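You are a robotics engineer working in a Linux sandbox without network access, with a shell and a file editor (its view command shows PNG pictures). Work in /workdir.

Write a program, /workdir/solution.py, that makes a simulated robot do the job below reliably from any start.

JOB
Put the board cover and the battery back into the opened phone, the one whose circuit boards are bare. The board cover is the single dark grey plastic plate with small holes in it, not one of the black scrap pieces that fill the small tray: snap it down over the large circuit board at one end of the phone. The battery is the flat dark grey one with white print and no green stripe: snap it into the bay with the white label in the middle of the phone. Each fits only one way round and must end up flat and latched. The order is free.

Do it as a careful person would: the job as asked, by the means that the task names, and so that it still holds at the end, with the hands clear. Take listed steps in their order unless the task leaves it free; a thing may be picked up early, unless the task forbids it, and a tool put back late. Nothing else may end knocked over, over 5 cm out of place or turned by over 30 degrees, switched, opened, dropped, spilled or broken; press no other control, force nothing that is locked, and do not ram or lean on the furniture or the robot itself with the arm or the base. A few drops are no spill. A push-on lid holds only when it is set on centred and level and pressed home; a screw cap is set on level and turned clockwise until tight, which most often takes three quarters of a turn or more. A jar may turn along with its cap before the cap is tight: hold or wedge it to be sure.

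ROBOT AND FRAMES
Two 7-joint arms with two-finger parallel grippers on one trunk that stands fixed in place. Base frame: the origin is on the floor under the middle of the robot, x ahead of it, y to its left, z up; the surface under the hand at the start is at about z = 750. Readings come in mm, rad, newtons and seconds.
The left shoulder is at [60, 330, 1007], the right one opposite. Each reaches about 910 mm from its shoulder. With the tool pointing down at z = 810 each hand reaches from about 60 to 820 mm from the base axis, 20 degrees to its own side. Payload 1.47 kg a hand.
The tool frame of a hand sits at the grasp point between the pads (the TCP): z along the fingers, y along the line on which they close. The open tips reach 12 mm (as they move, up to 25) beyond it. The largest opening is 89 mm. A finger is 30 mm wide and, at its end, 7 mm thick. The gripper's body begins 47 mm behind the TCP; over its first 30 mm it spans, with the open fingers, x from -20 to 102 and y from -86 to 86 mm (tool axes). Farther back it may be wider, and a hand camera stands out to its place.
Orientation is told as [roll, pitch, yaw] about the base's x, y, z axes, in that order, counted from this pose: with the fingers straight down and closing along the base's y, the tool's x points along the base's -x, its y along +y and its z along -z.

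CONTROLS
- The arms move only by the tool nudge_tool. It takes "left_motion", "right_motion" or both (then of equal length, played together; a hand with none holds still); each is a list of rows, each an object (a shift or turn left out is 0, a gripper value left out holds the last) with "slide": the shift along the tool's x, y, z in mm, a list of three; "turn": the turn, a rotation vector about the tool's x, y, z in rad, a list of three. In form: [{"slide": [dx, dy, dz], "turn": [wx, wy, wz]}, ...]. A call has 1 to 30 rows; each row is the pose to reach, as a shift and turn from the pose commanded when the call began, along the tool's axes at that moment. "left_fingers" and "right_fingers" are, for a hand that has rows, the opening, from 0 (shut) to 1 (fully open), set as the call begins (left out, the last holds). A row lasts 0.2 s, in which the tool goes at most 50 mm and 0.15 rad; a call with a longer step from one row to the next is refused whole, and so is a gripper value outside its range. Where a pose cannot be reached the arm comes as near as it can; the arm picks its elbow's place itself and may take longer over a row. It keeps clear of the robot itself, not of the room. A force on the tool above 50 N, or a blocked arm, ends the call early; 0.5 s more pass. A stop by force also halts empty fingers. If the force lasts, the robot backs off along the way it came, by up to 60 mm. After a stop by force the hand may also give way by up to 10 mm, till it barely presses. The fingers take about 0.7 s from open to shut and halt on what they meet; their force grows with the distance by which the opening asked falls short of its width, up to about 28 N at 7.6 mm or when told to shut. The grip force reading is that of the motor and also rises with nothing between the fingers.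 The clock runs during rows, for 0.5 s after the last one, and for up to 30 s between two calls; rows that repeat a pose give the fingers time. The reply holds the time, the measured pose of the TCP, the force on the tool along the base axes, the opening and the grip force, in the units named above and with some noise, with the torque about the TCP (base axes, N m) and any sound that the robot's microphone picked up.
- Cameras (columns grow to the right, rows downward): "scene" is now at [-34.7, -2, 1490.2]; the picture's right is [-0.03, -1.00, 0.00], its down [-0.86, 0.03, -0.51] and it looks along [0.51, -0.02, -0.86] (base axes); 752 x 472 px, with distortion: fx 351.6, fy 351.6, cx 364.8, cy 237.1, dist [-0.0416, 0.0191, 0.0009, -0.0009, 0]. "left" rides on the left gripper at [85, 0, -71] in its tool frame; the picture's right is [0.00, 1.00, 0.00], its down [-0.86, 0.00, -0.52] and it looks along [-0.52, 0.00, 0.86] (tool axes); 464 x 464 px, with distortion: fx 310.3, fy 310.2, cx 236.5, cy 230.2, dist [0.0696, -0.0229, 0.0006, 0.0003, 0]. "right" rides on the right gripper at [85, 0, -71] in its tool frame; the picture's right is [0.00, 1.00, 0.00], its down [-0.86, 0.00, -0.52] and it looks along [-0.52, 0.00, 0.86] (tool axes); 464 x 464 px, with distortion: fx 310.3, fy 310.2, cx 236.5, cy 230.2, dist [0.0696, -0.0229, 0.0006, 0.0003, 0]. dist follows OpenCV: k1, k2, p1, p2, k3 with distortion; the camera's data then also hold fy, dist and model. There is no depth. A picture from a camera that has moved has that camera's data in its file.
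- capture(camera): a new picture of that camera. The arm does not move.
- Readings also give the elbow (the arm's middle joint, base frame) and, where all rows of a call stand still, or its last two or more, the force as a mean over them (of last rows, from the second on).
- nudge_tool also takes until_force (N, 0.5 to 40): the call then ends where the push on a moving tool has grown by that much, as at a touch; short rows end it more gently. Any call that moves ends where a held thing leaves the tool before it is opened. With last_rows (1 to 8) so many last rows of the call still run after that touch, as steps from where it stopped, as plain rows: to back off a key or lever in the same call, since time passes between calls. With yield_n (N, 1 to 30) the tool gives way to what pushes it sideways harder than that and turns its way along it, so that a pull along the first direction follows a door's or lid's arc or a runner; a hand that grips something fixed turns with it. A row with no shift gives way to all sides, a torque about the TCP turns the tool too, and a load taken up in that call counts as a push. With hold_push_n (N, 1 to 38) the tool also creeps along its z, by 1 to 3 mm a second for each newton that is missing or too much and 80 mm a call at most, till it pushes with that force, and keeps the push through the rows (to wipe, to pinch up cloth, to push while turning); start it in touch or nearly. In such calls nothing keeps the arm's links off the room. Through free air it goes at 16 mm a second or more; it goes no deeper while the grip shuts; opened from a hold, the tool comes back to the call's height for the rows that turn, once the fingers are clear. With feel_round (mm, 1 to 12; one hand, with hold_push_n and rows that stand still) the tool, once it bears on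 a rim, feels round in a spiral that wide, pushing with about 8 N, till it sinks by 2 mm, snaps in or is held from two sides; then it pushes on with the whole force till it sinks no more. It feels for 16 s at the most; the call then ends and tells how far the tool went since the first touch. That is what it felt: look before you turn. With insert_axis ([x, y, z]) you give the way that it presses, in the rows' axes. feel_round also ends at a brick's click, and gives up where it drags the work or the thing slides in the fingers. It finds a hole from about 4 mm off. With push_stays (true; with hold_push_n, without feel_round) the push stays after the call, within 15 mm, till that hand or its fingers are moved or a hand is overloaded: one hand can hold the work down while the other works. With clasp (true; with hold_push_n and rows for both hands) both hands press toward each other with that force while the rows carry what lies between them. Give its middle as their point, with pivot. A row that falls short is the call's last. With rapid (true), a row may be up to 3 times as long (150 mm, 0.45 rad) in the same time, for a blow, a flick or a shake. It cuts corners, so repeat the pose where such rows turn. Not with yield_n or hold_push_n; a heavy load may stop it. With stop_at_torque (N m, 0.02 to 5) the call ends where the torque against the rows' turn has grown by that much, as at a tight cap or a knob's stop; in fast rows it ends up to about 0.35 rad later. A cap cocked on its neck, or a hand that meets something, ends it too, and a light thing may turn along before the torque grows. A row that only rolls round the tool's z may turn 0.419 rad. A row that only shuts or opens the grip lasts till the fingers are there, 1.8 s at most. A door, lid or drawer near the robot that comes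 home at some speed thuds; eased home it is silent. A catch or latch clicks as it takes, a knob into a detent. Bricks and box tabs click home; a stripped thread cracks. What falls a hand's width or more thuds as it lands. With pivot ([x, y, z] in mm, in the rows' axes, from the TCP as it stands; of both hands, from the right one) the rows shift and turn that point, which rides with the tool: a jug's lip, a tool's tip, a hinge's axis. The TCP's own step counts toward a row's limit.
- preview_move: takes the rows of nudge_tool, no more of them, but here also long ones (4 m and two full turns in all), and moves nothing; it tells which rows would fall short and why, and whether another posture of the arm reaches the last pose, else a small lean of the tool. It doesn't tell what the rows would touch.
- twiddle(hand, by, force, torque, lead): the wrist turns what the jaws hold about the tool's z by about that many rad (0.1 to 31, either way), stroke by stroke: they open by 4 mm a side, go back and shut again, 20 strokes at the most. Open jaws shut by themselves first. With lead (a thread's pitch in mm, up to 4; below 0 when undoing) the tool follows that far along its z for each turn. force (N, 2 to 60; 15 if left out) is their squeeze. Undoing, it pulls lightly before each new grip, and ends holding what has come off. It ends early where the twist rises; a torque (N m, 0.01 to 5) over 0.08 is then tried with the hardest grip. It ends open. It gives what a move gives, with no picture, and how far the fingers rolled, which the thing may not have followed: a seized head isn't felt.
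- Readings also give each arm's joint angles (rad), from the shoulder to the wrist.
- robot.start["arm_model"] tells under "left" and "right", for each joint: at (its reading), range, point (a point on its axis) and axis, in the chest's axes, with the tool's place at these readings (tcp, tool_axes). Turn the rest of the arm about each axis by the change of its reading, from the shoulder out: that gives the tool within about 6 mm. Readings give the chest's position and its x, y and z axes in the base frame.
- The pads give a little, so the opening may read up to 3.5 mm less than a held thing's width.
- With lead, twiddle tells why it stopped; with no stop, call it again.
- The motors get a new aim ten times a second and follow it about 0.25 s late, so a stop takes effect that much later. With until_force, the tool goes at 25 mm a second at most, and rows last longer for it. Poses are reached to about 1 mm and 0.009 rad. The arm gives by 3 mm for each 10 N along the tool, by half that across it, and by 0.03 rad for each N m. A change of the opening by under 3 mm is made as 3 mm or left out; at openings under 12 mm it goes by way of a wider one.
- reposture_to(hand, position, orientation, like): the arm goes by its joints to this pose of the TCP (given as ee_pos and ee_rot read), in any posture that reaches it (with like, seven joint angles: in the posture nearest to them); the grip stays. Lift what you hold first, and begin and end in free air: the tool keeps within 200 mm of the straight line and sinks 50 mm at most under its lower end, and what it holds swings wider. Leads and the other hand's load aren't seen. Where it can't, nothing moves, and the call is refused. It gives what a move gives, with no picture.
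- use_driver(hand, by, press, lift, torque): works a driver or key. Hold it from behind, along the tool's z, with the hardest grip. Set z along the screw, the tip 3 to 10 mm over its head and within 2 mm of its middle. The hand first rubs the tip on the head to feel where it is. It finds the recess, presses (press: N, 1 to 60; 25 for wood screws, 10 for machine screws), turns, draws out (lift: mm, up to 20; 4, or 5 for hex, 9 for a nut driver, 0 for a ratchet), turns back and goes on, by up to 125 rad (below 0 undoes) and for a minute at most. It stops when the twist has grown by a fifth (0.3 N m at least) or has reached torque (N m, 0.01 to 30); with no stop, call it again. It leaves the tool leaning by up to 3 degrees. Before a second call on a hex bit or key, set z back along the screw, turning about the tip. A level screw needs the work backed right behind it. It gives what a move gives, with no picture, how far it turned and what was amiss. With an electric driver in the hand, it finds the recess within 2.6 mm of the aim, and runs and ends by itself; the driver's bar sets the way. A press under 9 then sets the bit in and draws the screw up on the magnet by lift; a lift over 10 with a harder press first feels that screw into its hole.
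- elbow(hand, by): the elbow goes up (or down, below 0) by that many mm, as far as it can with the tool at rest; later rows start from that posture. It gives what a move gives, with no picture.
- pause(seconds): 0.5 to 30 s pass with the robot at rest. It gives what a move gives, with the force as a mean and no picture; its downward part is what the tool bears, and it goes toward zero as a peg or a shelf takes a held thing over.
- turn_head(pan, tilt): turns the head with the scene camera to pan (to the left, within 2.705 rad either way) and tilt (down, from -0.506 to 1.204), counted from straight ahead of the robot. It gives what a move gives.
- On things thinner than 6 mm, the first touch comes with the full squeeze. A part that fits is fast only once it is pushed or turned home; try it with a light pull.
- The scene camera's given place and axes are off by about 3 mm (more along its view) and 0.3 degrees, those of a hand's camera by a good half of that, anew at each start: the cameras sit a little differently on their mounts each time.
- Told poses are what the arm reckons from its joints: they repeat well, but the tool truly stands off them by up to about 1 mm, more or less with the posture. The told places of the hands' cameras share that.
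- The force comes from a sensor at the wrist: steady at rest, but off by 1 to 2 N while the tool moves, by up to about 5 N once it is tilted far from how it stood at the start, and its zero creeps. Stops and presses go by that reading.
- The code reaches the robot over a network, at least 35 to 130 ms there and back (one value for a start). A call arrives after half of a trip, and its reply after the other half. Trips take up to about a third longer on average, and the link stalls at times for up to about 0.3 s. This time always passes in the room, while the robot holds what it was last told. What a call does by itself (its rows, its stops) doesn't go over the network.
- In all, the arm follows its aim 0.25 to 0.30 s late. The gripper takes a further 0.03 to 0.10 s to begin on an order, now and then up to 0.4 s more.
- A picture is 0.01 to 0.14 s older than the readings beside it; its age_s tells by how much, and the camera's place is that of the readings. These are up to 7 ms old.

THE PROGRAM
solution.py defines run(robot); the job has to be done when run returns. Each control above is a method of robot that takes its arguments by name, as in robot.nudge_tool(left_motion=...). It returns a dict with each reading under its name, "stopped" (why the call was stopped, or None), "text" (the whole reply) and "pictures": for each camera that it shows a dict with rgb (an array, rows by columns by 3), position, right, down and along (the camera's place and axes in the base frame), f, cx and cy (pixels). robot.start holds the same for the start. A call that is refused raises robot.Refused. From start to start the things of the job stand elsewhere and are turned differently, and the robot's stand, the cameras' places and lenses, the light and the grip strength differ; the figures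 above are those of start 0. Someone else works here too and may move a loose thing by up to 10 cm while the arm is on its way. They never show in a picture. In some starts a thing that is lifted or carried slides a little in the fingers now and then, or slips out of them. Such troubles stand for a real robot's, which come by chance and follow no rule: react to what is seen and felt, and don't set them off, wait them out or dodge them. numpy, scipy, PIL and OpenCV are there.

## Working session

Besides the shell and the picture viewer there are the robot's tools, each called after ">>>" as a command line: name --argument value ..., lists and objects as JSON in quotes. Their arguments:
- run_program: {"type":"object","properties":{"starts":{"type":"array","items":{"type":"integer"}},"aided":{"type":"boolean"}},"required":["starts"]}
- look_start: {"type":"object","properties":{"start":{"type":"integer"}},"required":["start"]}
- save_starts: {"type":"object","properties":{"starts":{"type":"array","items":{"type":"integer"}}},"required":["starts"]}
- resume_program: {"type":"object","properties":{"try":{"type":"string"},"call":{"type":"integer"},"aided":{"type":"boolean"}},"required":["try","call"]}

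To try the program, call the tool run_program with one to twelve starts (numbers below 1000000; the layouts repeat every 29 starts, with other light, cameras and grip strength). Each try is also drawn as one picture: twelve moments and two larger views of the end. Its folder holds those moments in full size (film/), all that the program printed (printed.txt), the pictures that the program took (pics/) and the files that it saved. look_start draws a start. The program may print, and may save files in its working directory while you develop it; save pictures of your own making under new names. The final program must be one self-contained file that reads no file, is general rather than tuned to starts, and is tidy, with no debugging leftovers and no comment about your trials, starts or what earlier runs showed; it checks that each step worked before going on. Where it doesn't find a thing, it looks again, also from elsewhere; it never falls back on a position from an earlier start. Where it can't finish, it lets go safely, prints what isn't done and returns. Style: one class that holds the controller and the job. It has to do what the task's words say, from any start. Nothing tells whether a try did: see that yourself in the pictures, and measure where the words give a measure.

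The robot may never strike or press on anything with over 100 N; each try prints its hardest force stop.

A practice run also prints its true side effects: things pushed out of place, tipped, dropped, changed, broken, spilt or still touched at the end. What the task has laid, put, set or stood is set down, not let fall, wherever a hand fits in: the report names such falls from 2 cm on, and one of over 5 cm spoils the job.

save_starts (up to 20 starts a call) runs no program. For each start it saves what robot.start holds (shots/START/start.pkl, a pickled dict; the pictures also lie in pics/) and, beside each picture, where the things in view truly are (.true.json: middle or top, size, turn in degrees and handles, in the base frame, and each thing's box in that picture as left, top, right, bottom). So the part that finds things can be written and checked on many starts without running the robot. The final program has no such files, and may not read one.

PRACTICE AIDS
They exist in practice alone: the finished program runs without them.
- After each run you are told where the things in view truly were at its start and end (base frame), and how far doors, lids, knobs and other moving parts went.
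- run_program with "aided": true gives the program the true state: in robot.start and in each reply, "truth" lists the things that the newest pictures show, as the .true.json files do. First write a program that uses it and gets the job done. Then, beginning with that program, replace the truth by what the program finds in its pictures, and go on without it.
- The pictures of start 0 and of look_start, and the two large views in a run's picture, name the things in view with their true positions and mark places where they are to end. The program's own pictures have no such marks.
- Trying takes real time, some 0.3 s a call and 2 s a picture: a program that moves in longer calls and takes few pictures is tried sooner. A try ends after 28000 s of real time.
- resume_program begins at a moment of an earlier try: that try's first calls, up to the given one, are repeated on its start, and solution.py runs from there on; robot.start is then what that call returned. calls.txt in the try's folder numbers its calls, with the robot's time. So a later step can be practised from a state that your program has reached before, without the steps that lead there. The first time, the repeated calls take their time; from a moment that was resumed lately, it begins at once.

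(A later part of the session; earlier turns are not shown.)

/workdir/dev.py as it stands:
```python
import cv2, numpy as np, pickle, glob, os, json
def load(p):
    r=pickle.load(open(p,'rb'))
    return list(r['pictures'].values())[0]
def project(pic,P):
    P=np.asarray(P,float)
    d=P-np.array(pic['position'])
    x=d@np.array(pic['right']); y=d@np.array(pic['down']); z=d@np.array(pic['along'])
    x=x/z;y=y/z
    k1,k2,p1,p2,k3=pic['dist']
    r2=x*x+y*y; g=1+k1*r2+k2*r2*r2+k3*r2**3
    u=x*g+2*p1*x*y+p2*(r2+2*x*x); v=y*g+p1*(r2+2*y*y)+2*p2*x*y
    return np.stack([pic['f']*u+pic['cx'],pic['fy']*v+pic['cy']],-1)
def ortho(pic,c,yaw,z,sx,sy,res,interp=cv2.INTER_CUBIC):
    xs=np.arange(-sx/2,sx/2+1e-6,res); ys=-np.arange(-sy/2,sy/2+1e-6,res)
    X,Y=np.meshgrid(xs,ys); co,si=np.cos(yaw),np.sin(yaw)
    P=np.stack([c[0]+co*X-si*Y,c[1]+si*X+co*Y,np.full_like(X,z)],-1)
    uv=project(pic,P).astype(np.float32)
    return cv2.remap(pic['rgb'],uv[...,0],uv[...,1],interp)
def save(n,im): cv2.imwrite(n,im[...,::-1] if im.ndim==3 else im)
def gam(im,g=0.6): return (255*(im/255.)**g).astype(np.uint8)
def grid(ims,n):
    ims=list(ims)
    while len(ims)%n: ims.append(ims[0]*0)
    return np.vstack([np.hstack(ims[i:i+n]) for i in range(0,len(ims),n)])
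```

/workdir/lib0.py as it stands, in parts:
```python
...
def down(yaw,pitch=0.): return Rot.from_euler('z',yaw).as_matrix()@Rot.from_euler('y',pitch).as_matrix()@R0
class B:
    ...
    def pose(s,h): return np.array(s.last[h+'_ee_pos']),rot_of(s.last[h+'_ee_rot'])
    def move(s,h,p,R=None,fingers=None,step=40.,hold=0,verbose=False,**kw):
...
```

View /workdir/v/a.png

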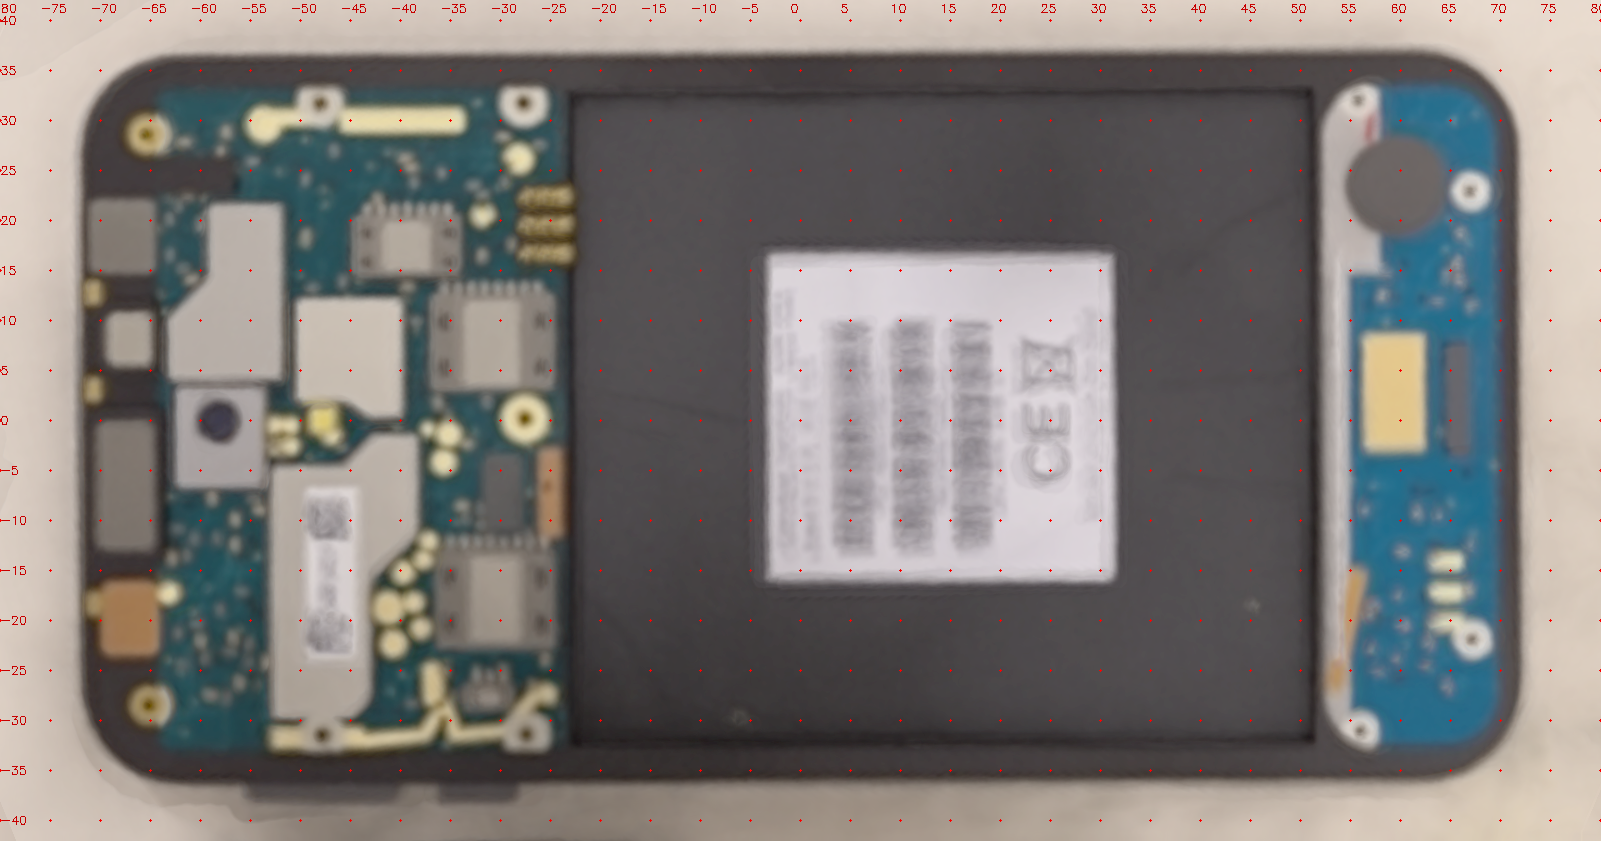

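View /workdir/v/b.png

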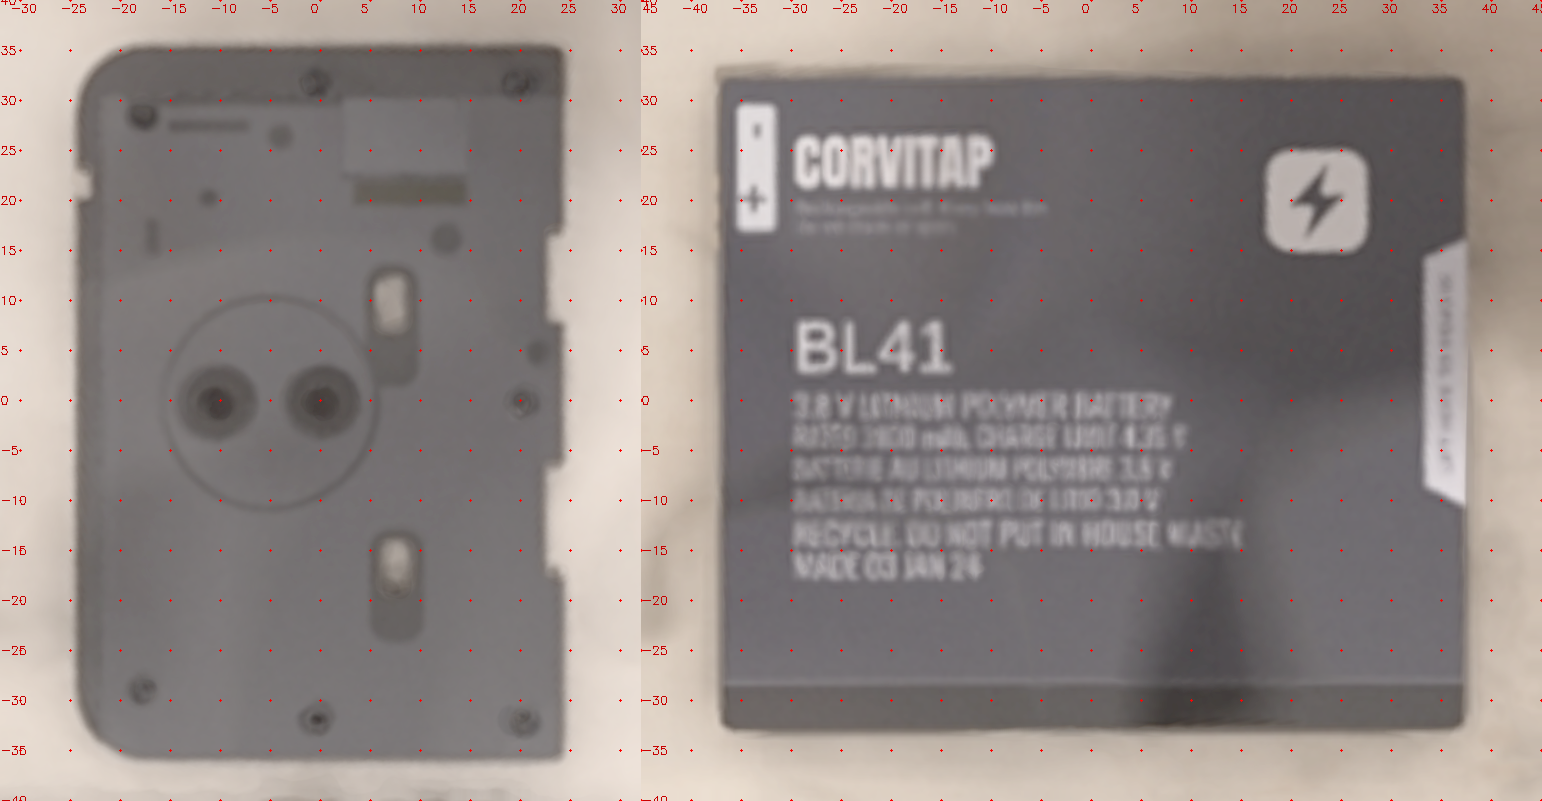

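```bash
cd /workdir; cat > ba.py <<'E'
import sys; sys.path.insert(0,'/workdir')
from dev import *
from scipy.spatial.transform import Rotation as Rot
from scipy.ndimage import map_coordinates, gaussian_filter1d
from scipy.optimize import least_squares
# edge rows: x y z nx ny zlow sign ; normal points from dark to bright; zlow = foot for silhouettes
def line(x0,y0,x1,y1,z,n,zl=None,k=None):
    k=k or 8
    t=(np.arange(k)+.5)/k
    return np.stack([x0+(x1-x0)*t,y0+(y1-y0)*t,z+0*t,n[0]+0*t,n[1]+0*t,(z if zl is None else zl)+0*t],1)
def arc(cx,cy,r,z,s,a0=0,a1=360,zl=None,k=10):
    a=np.radians(a0+(a1-a0)*(np.arange(k)+.5)/k)
    return np.stack([cx+r*np.cos(a),cy+r*np.sin(a),z+0*a,s*np.cos(a),s*np.sin(a),(z if zl is None else zl)+0*a],1)
def rect(x0,x1,y0,y1,z,m=1,k=8):
    return np.vstack([line(x0,y0+m,x0,y1-m,z,(1,0),k=k),line(x1,y0+m,x1,y1-m,z,(-1,0),k=k),line(x0+m,y0,x1-m,y0,z,(0,1),k=k),line(x0+m,y1,x1-m,y1,z,(0,-1),k=k)])
PH=dict(a=71,b=36,r=10,zt=6,zb=0,lx0=-3.3,lx1=31.3,ly0=-16.3,ly1=16.3,lz=4.5,px0=55.8,px1=62.1,py0=-3.4,py1=8.4,pz=6.3,
 r1x=66.5,r1y=22.5,r2x=66.5,r2y=-22,rr=2,rz=6.2,r3x=-27.5,r3y=0,r3r=2.4,r3z=6.2,r4x=-65,r4y=28.3,r5x=-65,r5y=-28.5,r4r=2.1,r4z=6.2,
 ax0=-58.9,ax1=-51.5,ay1=21.3,az=6.8,bx1=-39.5,by1=12,bz=6.8,cx0=-52.7,cx1=-42.6,cz=6.8,gy0=28.2,gy1=30.8,gz=6.1,sx=52,sz=6.2)
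def phone(p):
    g=type('P',(),p); a,b,r=g.a,g.b,g.r
    return dict(out=np.vstack([line(-a+r,b,a-r,b,g.zt,(0,1),g.zb,30),line(-25,-b,a-r,-b,g.zt,(0,-1),g.zb,22),line(a,-b+r,a,b-r,g.zt,(1,0),g.zb,14),line(-a,-b+r,-a,b-r,g.zt,(-1,0),g.zb,14),
      arc(a-r,b-r,r,g.zt,1,0,90,g.zb,4),arc(-a+r,b-r,r,g.zt,1,90,180,g.zb,4),arc(-a+r,-b+r,r,g.zt,1,180,270,g.zb,4),arc(a-r,-b+r,r,g.zt,1,270,360,g.zb,4)]),
      label=rect(g.lx0,g.lx1,g.ly0,g.ly1,g.lz,1,16),pad=rect(g.px0,g.px1,g.py0,g.py1,g.pz,1,5),
      rings=np.vstack([arc(g.r1x,g.r1y,g.rr,g.rz,-1,k=8),arc(g.r2x,g.r2y,g.rr,g.rz,-1,-180,60,k=6),arc(g.r3x,g.r3y,g.r3r,g.r3z,-1,k=8),arc(g.r4x,g.r4y,g.r4r,g.r4z,-1,k=8),arc(g.r5x,g.r5y,g.r4r,g.r4z,-1,k=8)]),
      cans=np.vstack([line(g.ax0,15,g.ax0,20,g.az,(1,0),k=4),line(g.ax1,13,g.ax1,20,g.az,(-1,0),k=5),line(-58,g.ay1,-52.5,g.ay1,g.az,(0,-1),k=4),
        line(g.bx1,1,g.bx1,11,g.bz,(-1,0),k=6),line(-49,g.by1,-40.5,g.by1,g.bz,(0,-1),k=6),line(g.cx0,-28,g.cx0,-9,g.cz,(1,0),k=10),line(g.cx1,-28,g.cx1,-24,g.cz,(-1,0),k=3),
        line(-45,g.gy0,-34.5,g.gy0,g.gz,(0,1),k=6),line(-44,g.gy1,-34.5,g.gy1,g.gz,(0,-1),k=6)]),
      strip=line(g.sx,-22,g.sx,27,g.sz,(1,0),k=16))
BT=dict(a=36.5,b=32,zt=5,zb=0,sx0=-35.3,sx1=-31.3,sy0=17,sy1=29.7,ix0=17.3,ix1=27.4,iy0=15,iy1=25.1,tx=32.9,z=5)
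def battery(p):
    g=type('P',(),p); a,b=g.a,g.b
    return dict(out=np.vstack([line(-a+1,b,a-1,b,g.zt,(0,1),g.zb,24),line(-a+1,-b,a-1,-b,g.zt,(0,-1),g.zb,24),line(a,-b+1,a,-12,g.zt,(1,0),g.zb,8),line(a,18,a,b-1,g.zt,(1,0),g.zb,6),line(-a,-b+1,-a,15,g.zt,(-1,0),g.zb,18)]),
      strip=rect(g.sx0,g.sx1,g.sy0,g.sy1,g.z,1,5),icon=rect(g.ix0,g.ix1,g.iy0,g.iy1,g.z,2.2,5),tab=line(g.tx,-8,g.tx,14,g.z,(1,0),k=10))
CV=dict(a=24,b=35,r=7,zt=3.5,zp=1.9,zb=0,nx=22.4,c1=-10.3,c2=0.2,cr=3.8,cz=3.5,cy=0,zb2=0)
def cover(p):
    g=type('P',(),p); a,b,r=g.a,g.b,g.r
    return dict(out=np.vstack([line(-10,b,a-2,b,g.zt,(0,1),g.zb,16),line(-10,-b,a-2,-b,g.zt,(0,-1),g.zb,16),line(-a,-17,-a,17,g.zt,(-1,0),g.zb2,16)]),
      back=np.vstack([line(a,-32,a,-19,g.zt,(1,0),g.zp,6),line(a,-5,a,6,g.zt,(1,0),g.zp,5),line(a,18.5,a,32,g.zt,(1,0),g.zp,6),line(g.nx,-15,g.nx,-8.5,g.zt,(1,0),g.zp,3),line(g.nx,9.5,g.nx,15,g.zt,(1,0),g.zp,3)]),
      corner=np.vstack([arc(-a+r,b-r,r,g.zt,1,90,180,g.zp,6),arc(-a+r,-b+r,r,g.zt,1,180,270,g.zp,6)]),
      rings=np.vstack([arc(g.c1,g.cy,g.cr,g.cz,1,k=12),arc(g.c2,g.cy,g.cr,g.cz,1,k=12)]))
def proj(pic,Pc):
    x=Pc[...,0]/Pc[...,2];y=Pc[...,1]/Pc[...,2]
    k1,k2,p1,p2,k3=pic['dist']
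    r2=x*x+y*y; g=1+k1*r2+k2*r2*r2+k3*r2**3
    return np.stack([pic['f']*(x*g+2*p1*x*y+p2*(r2+2*x*x))+pic['cx'],pic['fy']*(y*g+p1*(r2+2*y*y)+2*p2*x*y)+pic['cy']],-1)
def campose(pic):
    R=np.array([pic['right'],pic['down'],pic['along']]).T
    u,_,vt=np.linalg.svd(R); return np.array(pic['position']),u@vt
def pts(E,cam_in_obj):
    P=E[:,:3].copy()
    facing=((cam_in_obj[:2]-P[:,:2])*E[:,3:5]).sum(1)>0
    P[facing,2]=E[facing,5]
    return P
def measure(pic,E,c,Rc,rng):
    P=pts(E,c); T=np.stack([-E[:,4],E[:,3],0*E[:,0]],1); N=np.c_[E[:,3:5],0*E[:,0]]
    f=lambda Q:proj(pic,(Q-c)@Rc)
    uv=f(P); t=f(P+.1*T)-uv; t/=np.linalg.norm(t,axis=1,keepdims=True)
    n=np.stack([t[:,1],-t[:,0]],1); n*=np.sign(((f(P+.1*N)-uv)*n).sum(1))[:,None]
    s=np.arange(-rng-2,rng+2.01,.25)
    G=pic['G']
    prof=0
    for o in(-1,0,1):
        Q=uv[:,None]+s[None,:,None]*n[:,None]+o*t[:,None]
        prof=prof+map_coordinates(G,[Q[...,1],Q[...,0]],order=3,mode='nearest',prefilter=False)/3
    g=gaussian_filter1d(prof,2.4,axis=1,order=1)*4
    g=g[:,7:-7]; ss=s[7:-7]
    i=g[:,1:-1].argmax(1)+1; k=np.arange(len(i))
    a,b,cc=g[k,i-1],g[k,i],g[k,i+1]
    d=ss[i]+.25*.5*(a-cc)/np.minimum(a-2*b+cc,-1e-9)
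    ok=(b>=a)&(b>=cc)&(b>2)&(uv>3).all(1)&(uv<460).all(1)&((uv[:,1]<283)|((uv[:,0]>130)&(uv[:,0]<345)))
    return uv+d[:,None]*n,n,ok,b
from scipy.ndimage import spline_filter
def prep(pic):
    pic['G']=spline_filter(pic['rgb'].astype(float)@[.3,.59,.11],3); return pic
E
cat > /tmp/a.py <<'E'
import sys; sys.path.insert(0,'/workdir')
from ba import *
d='runs/004_start7/'
views=[('p',f'p{y}') for y in [20,65,110,155,200,245,290,'top']]+[('c',f'c{y}') for y in [20,65,110,155,200,245,290,'top']]+[('b',f'b{y}') for y in [270,180,90,10,'top']]
pics=[prep(load(d+n+'.pkl')) for _,n in views]
M={'p':(phone,PH,[568,115,-92]),'c':(cover,CV,[490,150,90]),'b':(battery,BT,[490,-50,90])}
names=[(o,k) for o in M for k in M[o][1]]
x0=np.r_[[M[o][1][k] for o,k in names],np.concatenate([M[o][2] for o in M]),np.zeros(6),np.zeros(6*len(pics)),0,750]
nm=len(names)
sig=np.r_[[0.01 if k=='zb' else 1 for o,k in names],np.ones(9)*2,[1.5]*3+[.003]*3,([.3]*3+[.0012]*3)*len(pics),0.2,1]
obs=[(i,o) for i,(o,_) in enumerate(views)]+[(i,'c') for i in (0,1,4,5,6)]+[(i,'p') for i in (9,10,11,12,13,14)]
def state(x):
    P={o:{} for o in M}
    for (o,k),v in zip(names,x): P[o][k]=v
    Es={o:M[o][0](P[o]) for o in M}
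    E={o:np.vstack(list(Es[o].values())) for o in M}
    out=[]
    mo=x[nm+9:nm+15]
    for i,o in obs:
        c,R=campose(pics[i]); e=x[nm+15+6*i:nm+21+6*i]
        c=c+R@mo[:3]+e[:3]; R=Rot.from_rotvec(e[3:]).as_matrix()@R@Rot.from_rotvec(mo[3:]).as_matrix()
        j=list(M).index(o); px,py,yaw=x[nm+3*j:nm+3*j+3]
        Ro=Rot.from_euler('z',yaw,degrees=True).as_matrix()
        out.append((E[o],Ro.T@(c-[px,py,x[-1]]),Ro.T@R))
    return out,P,Es
x=x0.copy()
for it,rng in enumerate([7,4,2.5,1.5,1.5]):
    st,_,_=state(x)
    ms=[measure(pics[i],E,c,R,rng) for (i,o),(E,c,R) in zip(obs,st)]
    def res(x,raw=False):
        st,_,_=state(x); r=[]
        for (i,o),(E,c,R),(q,n,ok,b) in zip(obs,st,ms):
            r.append((((q-proj(pics[i],(pts(E,c)-c)@R))*n).sum(1)-x[-2])*ok)
        return r if raw else np.concatenate(r)
    sg=sig.copy()
    if it<2: sg[:nm]=0.01
    J=np.stack([(res(x+np.eye(len(x))[k]*1e-4)-res(x))/1e-4 for k in range(len(x))],1)
    r0=res(x); dx=np.zeros(len(x))
    for k in range(15):
        r=r0+J@dx; sc=max(0.2,rng/3*0.8**k); w=1/(1+(r/sc)**2)/0.3**2
        H=J.T@(J*w[:,None])+np.diag(1/sg**2)
        dx=-np.linalg.solve(H,J.T@(w*r0)+(x-x0)/sg**2)
    x=x+dx; r=res(x); print(it,np.median(abs(r[r!=0])),(abs(r[r!=0])<.5).mean())
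sd=np.sqrt(np.diag(np.linalg.inv(H)))
for o in M: print(o,', '.join(f'{k}={v:.2f}' for (oo,k),v,s in zip(names,x,sd) if oo==o))
print(np.round(x[nm:nm+15],3),x[-2:],sd[-2:],sd[:2])
print(np.round(x[nm+15:-2].reshape(-1,6)*[1,1,1,1000,1000,1000],2))
_,P,Es=state(x); rr=res(x,True)
for o in M:
    k=0
    for g,E in Es[o].items():
        v=np.concatenate([r[k:k+len(E)] for r,(i,oo) in zip(rr,obs) if oo==o]); k+=len(E); v=v[v!=0]
        print(o,g,len(v),np.round(np.percentile(v,[5,25,50,75,95]),2))
E
time python3 /tmp/a.py
```

```text
0 0.2875069191961599 0.6347069786705322
1 0.2559744164626997 0.6606727311191031
2 0.06836571677208475 0.9615955866751539
3 0.06770594463058482 0.9757435140265767
4 0.0675816485533447 0.9761703922395614
p a=71.22, b=36.13, r=10.20, zt=5.08, zb=0.00, lx0=-3.24, lx1=31.10, ly0=-16.27, ly1=16.05, lz=3.26, px0=55.68, px1=61.45, py0=-3.31, py1=7.94, pz=5.10, r1x=66.17, r1y=22.05, r2x=66.17, r2y=-22.03, rr=1.70, rz=5.14, r3x=-27.07, r3y=-0.05, r3r=2.11, r3z=5.05, r4x=-63.92, r4y=28.08, r5x=-63.91, r5y=-28.09, r4r=1.86, r4z=5.10, ax0=-57.67, ax1=-50.61, ay1=21.07, az=6.18, bx1=-38.88, by1=11.85, bz=6.17, cx0=-51.64, cx1=-42.11, cz=6.20, gy0=28.38, gy1=30.43, gz=5.08, sx=51.79, sz=4.91
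c a=23.90, b=35.16, r=7.21, zt=3.55, zp=1.15, zb=-0.00, nx=22.19, c1=-9.78, c2=0.22, cr=3.80, cz=3.94, cy=-0.02, zb2=0.60
b a=36.71, b=32.16, zt=4.54, zb=0.00, sx0=-34.74, sx1=-31.28, sy0=17.14, sy1=29.16, ix0=17.21, ix1=26.70, iy0=15.11, iy1=24.63, tx=32.63, z=4.59
[ 5.68510e+02  1.15110e+02 -9.18910e+01  4.90314e+02  1.50080e+02
  8.98780e+01  4.90387e+02 -4.99780e+01  8.99100e+01 -8.49000e-01
  1.45000e-01  1.74800e+00  1.00000e-03  0.00000e+00  2.00000e-03] [-3.28313615e-01  7.51339392e+02] [0.03346971 0.35378444] [0.1174544  0.06109758]
[[ 0.06 -0.16  0.07  0.96 -0.37 -0.04]
 [ 0.23 -0.14  0.02  1.03  0.63 -0.62]
 [-0.03  0.03  0.07  0.7  -0.41 -0.02]
 [ 0.08 -0.01 -0.08  0.9  -0.37  0.  ]
 [-0.01 -0.04 -0.06  1.32 -0.8  -0.01]
 [-0.   -0.12  0.07  0.8  -0.64  0.04]
 [ 0.14 -0.06 -0.29 -0.34 -0.98 -0.3 ]
 [ 0.14  0.06  0.05  0.48 -0.13 -0.22]
 [-0.16  0.19  0.21  0.57 -0.81  0.48]
 [ 0.    0.11  0.16  1.49  0.23 -0.36]
 [-0.08  0.03  0.21  0.66 -0.56 -0.03]
 [-0.02  0.02  0.09  0.94 -0.81  0.36]
 [-0.28  0.08 -0.04  0.11 -0.44  0.25]
 [-0.12 -0.15 -0.15  0.4  -0.35  0.53]
 [ 0.02  0.17  0.04  1.03  0.12  0.1 ]
 [-0.01 -0.03 -0.28 -0.01  0.07 -0.06]
 [-0.04  0.25 -0.07  0.38 -0.13 -0.37]
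 [ 0.2  -0.1  -0.01  0.07 -0.32  0.25]
 [-0.01 -0.06 -0.12  0.37 -0.43  0.7 ]
 [-0.16 -0.16 -0.06 -0.27  0.59 -0.4 ]
 [-0.01  0.06  0.04  0.2   0.1  -0.21]]
p out 924 [-0.32 -0.07 -0.01  0.07  0.23]
p label 734 [-0.12 -0.05 -0.01  0.04  0.11]
p pad 180 [-0.11 -0.05  0.01  0.06  0.3 ]
p rings 402 [-0.22 -0.09  0.    0.11  0.3 ]
p cans 530 [-0.13 -0.05 -0.    0.05  0.21]
p strip 141 [-0.19 -0.1  -0.    0.09  0.24]
c out 547 [-0.19 -0.08  0.01  0.09  0.22]
c back 247 [-0.24 -0.09 -0.01  0.1   0.38]
c corner 132 [-0.4  -0.13 -0.01  0.09  0.23]
c rings 270 [-0.3  -0.11  0.02  0.18  1.06]
b out 385 [-0.14 -0.06 -0.    0.05  0.19]
b strip 100 [-0.15 -0.05  0.    0.05  0.13]
b icon 100 [-0.16 -0.07  0.01  0.06  0.27]
b tab 50 [-0.09 -0.04 -0.    0.05  0.15]
real	0m12.281s
user	0m13.039s
sys	0m0.237s
```

```bash
cd /workdir; sed -i "s|pic\['G'\]=spline_filter(pic\['rgb'\].astype(float)@\[.3,.59,.11\],3); return pic|pic['G']=spline_filter(255*(pic['rgb']/255.)**float(os.environ.get('GAM',2.2))@[.3,.59,.11],3); return pic|; s/(b>2)/(b>0.4)/" ba.py; GAM=2.2 python3 /tmp/a.py | grep -v '^ \['; GAM=1.6 python3 /tmp/a.py | grep -v '^ \[' | head -14
```

```text
0 0.3007859167165787 0.6224932809592723
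1 0.27664121753146054 0.6521186440677966
2 0.07117079710139657 0.9492722602739726
3 0.0661805775514862 0.9654221467967755
4 0.0659844103418348 0.9667020148462354
p a=71.19, b=36.11, r=10.18, zt=5.08, zb=0.00, lx0=-3.23, lx1=31.08, ly0=-16.25, ly1=16.03, lz=3.23, px0=55.67, px1=61.43, py0=-3.26, py1=7.93, pz=5.04, r1x=66.15, r1y=22.04, r2x=66.14, r2y=-22.03, rr=1.71, rz=5.09, r3x=-27.05, r3y=-0.03, r3r=2.11, r3z=4.99, r4x=-63.92, r4y=28.09, r5x=-63.90, r5y=-28.07, r4r=1.87, r4z=5.04, ax0=-57.64, ax1=-50.60, ay1=21.06, az=6.14, bx1=-38.88, by1=11.84, bz=6.14, cx0=-51.62, cx1=-42.10, cz=6.15, gy0=28.40, gy1=30.40, gz=5.04, sx=52.80, sz=4.21
c a=23.87, b=35.12, r=7.16, zt=3.52, zp=1.15, zb=-0.00, nx=22.15, c1=-9.77, c2=0.22, cr=3.72, cz=3.86, cy=-0.04, zb2=0.50
b a=36.62, b=32.09, zt=4.61, zb=0.00, sx0=-34.74, sx1=-31.22, sy0=17.12, sy1=29.16, ix0=17.19, ix1=26.69, iy0=15.08, iy1=24.63, tx=32.56, z=4.68
[ 5.68498e+02  1.15104e+02 -9.18890e+01  4.90315e+02  1.50078e+02
  8.98670e+01  4.90395e+02 -4.99940e+01  8.99170e+01 -8.40000e-01
  1.82000e-01  1.73500e+00  1.00000e-03  0.00000e+00  2.00000e-03] [1.26423829e-03 7.51423706e+02] [0.03303739 0.35425659] [0.11744451 0.06108705]
[[-0.02 -0.14  0.01  0.86 -0.92 -0.12]
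p out 918 [-0.45 -0.07 -0.    0.06  0.18]
p label 734 [-0.12 -0.05 -0.    0.04  0.12]
p pad 180 [-0.12 -0.04  0.01  0.06  0.14]
p rings 402 [-0.29 -0.09 -0.    0.08  0.35]
p cans 530 [-0.12 -0.05 -0.    0.05  0.13]
p strip 124 [-1.59 -0.32 -0.03  0.3   0.72]
c out 547 [-0.18 -0.08  0.01  0.08  0.22]
c back 246 [-0.24 -0.09  0.    0.11  0.78]
c corner 132 [-0.26 -0.11 -0.01  0.1   0.21]
c rings 273 [-0.34 -0.1   0.02  0.17  1.  ]
b out 379 [-0.15 -0.06 -0.    0.06  0.15]
b strip 100 [-0.18 -0.05  0.    0.07  0.16]
b icon 100 [-0.17 -0.08  0.01  0.06  0.16]
b tab 50 [-0.1  -0.06 -0.    0.07  0.13]
0 0.29848619568221324 0.6239686468646864
1 0.2649079815148504 0.6575226841105718
2 0.06731139677138756 0.9557540948734312
3 0.0646477763362606 0.9750686668075217
4 0.06462080969222878 0.9750844594594594
p a=71.20, b=36.11, r=10.17, zt=5.07, zb=0.00, lx0=-3.24, lx1=31.10, ly0=-16.27, ly1=16.05, lz=3.23, px0=55.67, px1=61.45, py0=-3.29, py1=7.95, pz=5.06, r1x=66.17, r1y=22.05, r2x=66.16, r2y=-22.03, rr=1.71, rz=5.10, r3x=-27.06, r3y=-0.04, r3r=2.12, r3z=5.00, r4x=-63.92, r4y=28.09, r5x=-63.91, r5y=-28.08, r4r=1.87, r4z=5.05, ax0=-57.66, ax1=-50.60, ay1=21.07, az=6.14, bx1=-38.88, by1=11.85, bz=6.14, cx0=-51.64, cx1=-42.10, cz=6.16, gy0=28.39, gy1=30.42, gz=5.04, sx=51.77, sz=5.03
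c a=23.87, b=35.13, r=7.18, zt=3.52, zp=1.14, zb=-0.00, nx=22.16, c1=-9.78, c2=0.22, cr=3.75, cz=3.88, cy=-0.03, zb2=0.53
b a=36.65, b=32.11, zt=4.57, zb=0.00, sx0=-34.75, sx1=-31.24, sy0=17.12, sy1=29.17, ix0=17.19, ix1=26.70, iy0=15.08, iy1=24.63, tx=32.58, z=4.63
[ 5.68505e+02  1.15105e+02 -9.18890e+01  4.90310e+02  1.50079e+02
  8.98720e+01  4.90392e+02 -4.99860e+01  8.99140e+01 -8.41000e-01
  1.71000e-01  1.72800e+00  1.00000e-03  0.00000e+00  2.00000e-03] [-1.25609999e-01  7.51400669e+02] [0.03308603 0.35388993] [0.11741208 0.06105643]
[[ 0.02 -0.15  0.04  0.9  -0.69 -0.09]
p out 923 [-0.4  -0.07 -0.    0.06  0.19]
p label 734 [-0.12 -0.05 -0.    0.05  0.12]
```

```bash
cd /workdir; cat > /tmp/body.py <<'E'
def run(robot):
    b=B(robot)
    b.move('right',[350,-400,1000])
    b.move('left',[600,100,800],down(0.5),hold=2)
    def rel(goal,R,hold=1,n=1,tag=''):
        p,Ra=b.pose('left')
        d=Ra.T@(np.array(goal)-p); w=Rot.from_matrix(Ra.T@R).as_rotvec()
        rows=[{'slide':list(d*(i+1)/n),'turn':list(w*(i+1)/n)} for i in range(n)]
        b.last=robot.nudge_tool(left_motion=rows+rows[-1:]*hold)
        p,Ra=b.pose('left')
        print(tag,np.round(p-goal,2),np.round(Rot.from_matrix(Ra@R.T).as_rotvec()*1000,1))
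    R=down(0.5)
    for k in range(4): rel([600,100,800],R,tag='same')
    for z in (796,792,790,789,788,787): rel([600,100,z],R,tag=f'z{z}')
    for k in range(3): rel([600.3,100,787],R,tag='x+.3')
    for k in range(3): rel([600.3,99.6,787],R,tag='y-.4')
    R=down(0.505)
    for k in range(3): rel([600.3,99.6,787],R,tag='yaw')
    rel([700,30,800],R,n=5,tag='far')
    for k in range(3): rel([700,30,800],R,tag='same')
    for z in (796,792,790,789,788,787): rel([700,30,z],R,tag=f'z{z}')
    for k in range(3): rel([700.3,30,787],R,tag='x+.3')
    print(b.last['text'])
    p,Ra=b.pose('left')
    for g in ([706,31,780],[712,31,780],[718,31,780],[730,31,780]):
        r=robot.preview_move(left_motion=[{'slide':list(Ra.T@(np.array(g)-p))}]); print(g,r)
    r=robot.preview_move(left_motion=[{'slide':[100,0,0],'turn':[0,0,1.5]},{'slide':[100,0,0],'turn':[0,0,2.5]}]); print(r)
    r=robot.preview_move(left_motion=[{'slide':[100,0,0],'turn':[0,0,-4.5]},{'slide':[100,0,0],'turn':[0,0,-5.5]}]); print(r)
    r=robot.preview_move(left_motion=[{'slide':[100,0,0],'turn':[0,0,-k]} for k in range(1,8)]); print(r)
E
cat lib0.py /tmp/body.py > solution.py
```

```text
(no output)
```

>>> run_program --starts '[0]'

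```text
start 0: the program crashed; ended at 41 s after 41 calls; force stops 0; side effects: none; picture: runs/007_start0/film.png
truly, at the start (base frame, mm): opened phone middle [595.0, 83.0, 753.0], turned 116.0 degrees; old phone battery middle [490.0, -100.0, 753.0], turned 90.0 degrees; black board cover middle [490.0, 100.0, 752.0], turned 90.0 degrees; metal spudger middle [631.0, -180.0, 754.0], turned -158.0 degrees; blue double brush middle [638.0, -153.0, 759.0], turned -63.0 degrees; curved tweezers middle [621.0, -230.0, 758.0], turned 138.0 degrees; curved tweezers leg middle [630.0, -229.0, 756.0], turned to -0.0 degrees (shut 0.0, open 6.0); speaker module middle [750.0, 330.0, 752.0], turned -90.0 degrees; precision screwdriver middle [694.0, -93.0, 757.0], turned -144.0 degrees; charger switch middle [625.0, -399.0, 770.0], slid to 0.0 (shut 0.0, open 14.0); white back cover middle [718.0, 96.0, 754.0], turned 136.0 degrees; flat wooden brush middle [761.0, -166.0, 754.0], turned -7.0 degrees; bottle cap middle [839.0, -75.0, 901.0], turned -90.0 degrees; black desk bin middle [783.0, 502.0, 810.0], turned -90.0 degrees; screwdriver swivel middle [750.0, -52.0, 758.0], turned to 0.0 degrees (shut 0.0, open 360.0)
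truly, at the end (base frame, mm): opened phone middle [595.0, 83.0, 753.0], turned 116.0 degrees; white back cover middle [718.0, 96.0, 754.0], turned 136.0 degrees; screwdriver swivel middle [750.0, -52.0, 758.0], turned to 0.0 degrees (shut 0.0, open 360.0); precision screwdriver middle [694.0, -93.0, 757.0], turned -144.0 degrees; blue wiping cloth middle [826.0, 34.0, 770.0], its own corners [[803.0, 100.0, 751.0], [766.0, 3.0, 751.0], [855.0, -33.0, 782.0], [889.0, 63.0, 782.0]], 94% lying open; alcohol bottle middle [839.0, -75.0, 850.0], turned -90.0 degrees; big yellow screwdriver middle [820.0, -147.0, 758.0], turned -6.0 degrees; blue double brush middle [638.0, -153.0, 759.0], turned -63.0 degrees; bit box lid middle [873.0, -82.0, 789.0], turned -96.0 degrees; amber bit box middle [873.0, -82.0, 770.0], turned -96.0 degrees; white parts tray middle [907.0, 16.0, 765.0], turned -96.0 degrees; bottle cap middle [839.0, -75.0, 901.0], turned -90.0 degrees; flat wooden brush middle [761.0, -166.0, 754.0], turned -7.0 degrees; black board cover middle [490.0, 100.0, 752.0], turned 90.0 degrees; metal spudger middle [631.0, -180.0, 754.0], turned -158.0 degrees; straight tweezers leg middle [793.0, -191.0, 756.0], turned to -0.0 degrees (shut 0.0, open 8.0)
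truly, parts that move: curved tweezers leg turns from 0 (shut) to 6 (open) degrees: -0 at the start, -0 to -0 on the way, -0 at the end; charger switch slides from 0 (shut) to 14 (open) mm: 0 at the start, 0 to 0 on the way, 0 at the end; screwdriver swivel turns from 0 (shut) to 360 (open) degrees: 0 at the start, 0 to 0 on the way, 0 at the end; straight tweezers leg turns from 0 (shut) to 8 (open) degrees: -0 at the start, -0 to -0 on the way, -0 at the end
, 1.271, -2.436]
left_elbow: [297.1, 164.2, 1076.0]
right_ee_pos: [351.1, -399.6, 1000.0]
right_ee_rot: [0.0, 0.0, 0.0]
right_force: [-0.3, 0.3, 0.2]
right_wrist_torque: [-0.05, -0.05, 0.01]
right_grip_width: 88.7
right_grasp_force: 0.1
right_joint angles: [0.937, -1.03, -0.806, 2.44, -0.668, 1.56, -2.688]
right_elbow: [-46.9, -540.0, 1189.0]
left joints allow a turn about the tool's z of: [0.698, -5.585]
chest position: [0.1, -0.1, 1006.9]
chest axes: [[1.0, 0.0, 0.0], [0.0, 1.0, 0.0], [0.0, 0.0, 1.0]]
head pan, tilt: [-0.03, 1.037]
[706, 31, 780] {'stopped': None, 'text': 'every row is in reach', 'every row is in reach': '', 'pictures': {}}
[712, 31, 780] {'stopped': None, 'text': 'every row is in reach', 'every row is in reach': '', 'pictures': {}}
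[718, 31, 780] {'stopped': None, 'text': 'every row is in reach', 'every row is in reach': '', 'pictures': {}}
[730, 31, 780] {'stopped': None, 'text': 'left hand would fall short: row 1 (row 1: the arm is stretched; short by 10.0 mm and 0.0 rad; no clear posture reaches the last pose from here; it does with the tool turned by [-0.07, -0.244, 0.0] rad about the base axes)', 'left hand would fall short': 'row 1 (row 1: the arm is stretched; short by 10.0 mm and 0.0 rad; no clear posture reaches the last pose from here; it does with the tool turned by [-0.07, -0.244, 0.0] rad about the base axes)', 'pictures': {}}
{'stopped': None, 'text': 'left hand would fall short: row 2 (row 2: joint 7 at its end (1 is at the shoulder); short by 0.0 mm and 0.96 rad; another posture of the arm reaches the last pose)', 'left hand would fall short': 'row 2 (row 2: joint 7 at its end (1 is at the shoulder); short by 0.0 mm and 0.96 rad; another posture of the arm reaches the last pose)', 'pictures': {}}
{'stopped': None, 'text': 'every row is in reach', 'every row is in reach': '', 'pictures': {}}
Traceback (most recent call last):
  File "solution.py", line 60, in run
    r=robot.preview_move(left_motion=[{'slide':[100,0,0],'turn':[0,0,-k]} for k in range(1,8)]); print(r)
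Refused: -7 is not a number from -6.98132 to 6.98132
```

```bash
cd /workdir; head -36 $(ls -d runs/* | tail -1)/printed.txt | cut -c1-200
```

```text
move right [ 350 -400 1000] -> [351.1, -399.5, 1000.0] [0.0, 0.0, 0.0] F [0.0, 0.0, 0.4] T [-0.01, 0.0, 0.01] w 88.7 0.0 j7 -2.688 None  {}
move left [600 100 800] -> [599.5, 99.9, 799.5] [0.007, 0.002, 0.497] F [-0.2, 0.3, 0.3] T [-0.05, -0.03, 0.0] w 88.7 0.1 j7 -2.66 None  {}
same [0.5 0.  0.6] [-5.2 -5.1  6. ]
same [ 0.3  0.5 -0.4] [ 0.  0. -3.]
same [ 0.3  0.  -0.4] [-1.8 -1.  -3. ]
same [-0.8  0.1  0.4] [-1.8 -1.  -3. ]
z796 [ 0.3 -0.7  0. ] [ 6.3 -1.1  6. ]
z792 [0.  0.3 0.4] [-0.9 -0.5 -2. ]
z790 [ 0.1  0.4 -0.1] [-0.9 -0.5 -2. ]
z789 [ 0.1 -0.9  0. ] [-1.8 -1.   6. ]
z788 [0.1 0.1 0.1] [-0.8  9.8 -2. ]
z787 [-0.5  0.4 -0.4] [-1.8 -1.  -3. ]
x+.3 [ 0.2  0.3 -0.4] [ 5.8 -0.2  6. ]
x+.3 [ 0.  -0.6  0.9] [-1.8 -1.  -3. ]
x+.3 [ 0.1  0.6 -0.4] [-1.8 -1.  -3. ]
y-.4 [ 0.1 -0.1 -0.3] [-1.8 -1.  -3. ]
y-.4 [0.2 0.1 0.6] [-1.8 -1.   6. ]
y-.4 [ 0.2 -0.4 -0.2] [ 6.8 -2.  -3. ]
yaw [-1.1 -0.1 -0.5] [-0.9 -0.5  1. ]
yaw [ 0.  -0.2  0.7] [-0.9 -0.5  1. ]
yaw [-0.1 -0.1 -0.5] [-0.9 -0.5  1. ]
far [ 0.5  0.  -0.5] [ 1.8  1.  -1. ]
same [0.6 0.7 0.4] [0.9 0.5 1. ]
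same [-0.7 -0.4  0.5] [0.9 0.5 1. ]
same [-0.6 -0.3 -0.8] [-0.1  2.2  1. ]
z796 [0.5 0.5 0.4] [-0.1  2.2  1. ]
z792 [ 0.7  0.  -0.3] [0.9 0.5 1. ]
z790 [-0.8 -0.1  0.2] [-1.8 -1.  -2. ]
z789 [0.2 0.3 0.2] [-2.6 -1.4 -2. ]
z788 [0.2 0.4 0.3] [-2.6 -1.4 -2. ]
z787 [ 0.3 -1.3 -0.6] [-2.6 -1.4 -2. ]
x+.3 [-0.1  0.6  0.3] [ 6.8 -1.9  7. ]
x+.3 [ 0.  -0.6  0.1] [-1.6  7.1 -2. ]
x+.3 [-0.3  0.7  0. ] [-3.5 -1.9 -2. ]
clock: 40.1
left_ee_pos: [700.0, 30.7, 787.0]
```

```bash
cd /workdir; cat > /tmp/body.py <<'E'
def run(robot):
    b=B(robot)
    b.move('right',[350,-400,1000])
    R=down(0.5)
    b.move('left',[600,100,800],R,hold=2)
    c=np.array([600,100,800.])
    def step(d,n=1,hold=0,tag='',**kw):
        nonlocal c
        d=np.array(d,float); c=c+d
        rows=[{'slide':list(R.T@d*(i+1)/n)} for i in range(n)]
        b.last=robot.nudge_tool(left_motion=rows+rows[-1:]*hold,**kw)
        p,Ra=b.pose('left')
        print(tag,np.round(c,1),np.round(p-c,2),np.round(Rot.from_matrix(Ra@R.T).as_rotvec()*1000).astype(int),b.last['left_joint angles'])
    for k in range(2): step([0,0,0],hold=3,tag='hold')
    for k in range(10): step([0.2,0,0],tag='x')
    for k in range(10): step([0,0.2,0],tag='y')
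    for k in range(10): step([0,0,-0.3],tag='z')
    for k in range(6): step([0,0,-2],n=4,tag='z4')
    for k in range(4): step([0,0,0],hold=5,tag='hold')
    step([0,0,12],tag='up')
    for k in range(4): step([0,0,-3],n=1,hold=3,tag='z3')
    step([0,0,12],tag='up')
    for k in range(4): step([0,0,-3],n=1,hold=3,tag='z3')
E
cat lib0.py /tmp/body.py > solution.py
```

```text
(no output)
```

>>> run_program --starts '[0]' --aided true

```text
start 0: the program ran to its end; ended at 63 s after 54 calls; force stops 0; side effects: none; picture: runs/008_start0/film.png
truly, at the start (base frame, mm): opened phone middle [595.0, 83.0, 753.0], turned 116.0 degrees; old phone battery middle [490.0, -100.0, 753.0], turned 90.0 degrees; black board cover middle [490.0, 100.0, 752.0], turned 90.0 degrees; metal spudger middle [631.0, -180.0, 754.0], turned -158.0 degrees; blue double brush middle [638.0, -153.0, 759.0], turned -63.0 degrees; curved tweezers middle [621.0, -230.0, 758.0], turned 138.0 degrees; curved tweezers leg middle [630.0, -229.0, 756.0], turned to -0.0 degrees (shut 0.0, open 6.0); speaker module middle [750.0, 330.0, 752.0], turned -90.0 degrees; precision screwdriver middle [694.0, -93.0, 757.0], turned -144.0 degrees; charger switch middle [625.0, -399.0, 770.0], slid to 0.0 (shut 0.0, open 14.0); white back cover middle [718.0, 96.0, 754.0], turned 136.0 degrees; flat wooden brush middle [761.0, -166.0, 754.0], turned -7.0 degrees; bottle cap middle [839.0, -75.0, 901.0], turned -90.0 degrees; black desk bin middle [783.0, 502.0, 810.0], turned -90.0 degrees; screwdriver swivel middle [750.0, -52.0, 758.0], turned to 0.0 degrees (shut 0.0, open 360.0)
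truly, at the end (base frame, mm): opened phone middle [598.0, 113.0, 753.0], turned 118.0 degrees; black board cover middle [490.0, 100.0, 752.0], turned 90.0 degrees; white back cover middle [718.0, 96.0, 754.0], turned 136.0 degrees; screwdriver swivel middle [750.0, -52.0, 758.0], turned to 0.0 degrees (shut 0.0, open 360.0); precision screwdriver middle [694.0, -93.0, 757.0], turned -144.0 degrees; old phone battery middle [490.0, -100.0, 753.0], turned 90.0 degrees; blue wiping cloth middle [826.0, 34.0, 770.0], its own corners [[803.0, 100.0, 751.0], [766.0, 3.0, 751.0], [855.0, -33.0, 782.0], [889.0, 63.0, 782.0]], 94% lying open; blue double brush middle [638.0, -153.0, 759.0], turned -63.0 degrees; speaker module middle [750.0, 330.0, 752.0], turned -90.0 degrees; metal spudger middle [631.0, -180.0, 754.0], turned -158.0 degrees; scrap board cover middle [885.0, 15.0, 762.0], turned 16.0 degrees; scrap speaker frame middle [887.0, 18.0, 766.0], turned -76.0 degrees; alcohol bottle middle [839.0, -75.0, 850.0], turned -90.0 degrees; big yellow screwdriver middle [820.0, -147.0, 758.0], turned -6.0 degrees; flat wooden brush middle [761.0, -166.0, 754.0], turned -7.0 degrees; white parts tray middle [907.0, 16.0, 765.0], turned -96.0 degrees
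truly, parts that move: curved tweezers leg turns from 0 (shut) to 6 (open) degrees: -0 at the start, -0 to -0 on the way, -0 at the end; charger switch slides from 0 (shut) to 14 (open) mm: 0 at the start, 0 to 0 on the way, 0 at the end; screwdriver swivel turns from 0 (shut) to 360 (open) degrees: 0 at the start, 0 to 0 on the way, 0 at the end
, 1.681, 0.709, 0.988, -2.67]
z [602.  102.  798.2] [ 0.3  0.8 -0.5] [ 1 -2  3] [1.077, 0.81, -0.85, 1.682, 0.709, 0.986, -2.67]
z [602.  102.  797.9] [ 0.3  0.8 -0.1] [ 1 -2  3] [1.077, 0.81, -0.85, 1.682, 0.709, 0.986, -2.67]
z [602.  102.  797.6] [0.3 0.7 0.2] [ 1 -2  3] [1.077, 0.81, -0.85, 1.682, 0.709, 0.986, -2.67]
z [602.  102.  797.3] [ 0.5  0.8 -0.5] [ 1 -2  3] [1.077, 0.81, -0.848, 1.682, 0.71, 0.984, -2.67]
z [602. 102. 797.] [ 0.5  0.8 -0.1] [ 1 -2  3] [1.077, 0.81, -0.848, 1.682, 0.71, 0.984, -2.67]
z4 [602. 102. 795.] [ 0.6  0.9 -0.3] [ 1 -2  3] [1.075, 0.813, -0.845, 1.682, 0.712, 0.981, -2.672]
z4 [602. 102. 793.] [ 0.4  0.7 -0.4] [ 1 -2  3] [1.072, 0.817, -0.843, 1.682, 0.714, 0.976, -2.672]
z4 [602. 102. 791.] [ 0.6  0.8 -0.5] [ 1 -2  3] [1.07, 0.82, -0.84, 1.682, 0.716, 0.972, -2.674]
z4 [602. 102. 789.] [ 0.4  0.9 -0.4] [ 1 -2  3] [1.068, 0.822, -0.836, 1.684, 0.717, 0.969, -2.676]
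z4 [602. 102. 787.] [0.4 0.9 0.5] [ 1 -2  3] [1.068, 0.824, -0.834, 1.684, 0.719, 0.967, -2.676]
z4 [602. 102. 785.] [0.3 0.9 0.3] [ 1 -2  3] [1.065, 0.827, -0.831, 1.684, 0.721, 0.963, -2.677]
hold [602. 102. 785.] [0.4 0.9 0.4] [ 1 -2  3] [1.065, 0.826, -0.831, 1.684, 0.721, 0.963, -2.677]
hold [602. 102. 785.] [0.4 0.9 0.4] [ 1 -2  3] [1.065, 0.826, -0.831, 1.684, 0.721, 0.963, -2.677]
hold [602. 102. 785.] [0.4 0.9 0.4] [ 1 -2  3] [1.065, 0.826, -0.831, 1.684, 0.721, 0.963, -2.677]
hold [602. 102. 785.] [0.4 0.9 0.4] [ 1 -2  3] [1.065, 0.826, -0.831, 1.684, 0.721, 0.963, -2.677]
up [602. 102. 797.] [-0.4  0.9 -0.9] [ 1 -2  3] [1.073, 0.805, -0.841, 1.686, 0.703, 0.977, -2.667]
z3 [602. 102. 794.] [-0.2  0.8  0.3] [ 1 -2  3] [1.07, 0.808, -0.836, 1.688, 0.705, 0.974, -2.669]
z3 [602. 102. 791.] [-0.1  0.9  0.3] [ 1 -2  3] [1.066, 0.812, -0.833, 1.688, 0.707, 0.969, -2.669]
z3 [602. 102. 788.] [ 0.3  0.8 -0.3] [ 1 -2  3] [1.063, 0.817, -0.826, 1.686, 0.71, 0.963, -2.67]
z3 [602. 102. 785.] [ 0.1  0.7 -0.1] [ 1 -2  3] [1.059, 0.822, -0.822, 1.686, 0.714, 0.958, -2.672]
up [602. 102. 797.] [-0.3  0.7  0.4] [ 1 -2  3] [1.068, 0.798, -0.833, 1.688, 0.693, 0.974, -2.662]
z3 [602. 102. 794.] [ 0.2  0.4 -0.2] [ 1 -2  3] [1.077, 0.815, -0.848, 1.684, 0.716, 0.979, -2.674]
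z3 [602. 102. 791.] [-0.1  0.7 -0.1] [ 1 -2  3] [1.075, 0.819, -0.843, 1.686, 0.719, 0.974, -2.676]
z3 [602. 102. 788.] [0.2 0.7 0.1] [ 1 -2  3] [1.072, 0.824, -0.838, 1.686, 0.723, 0.969, -2.677]
z3 [602. 102. 785.] [-0.   0.6 -0.1] [ 1 -2  3] [1.068, 0.827, -0.833, 1.686, 0.724, 0.963, -2.679]
```

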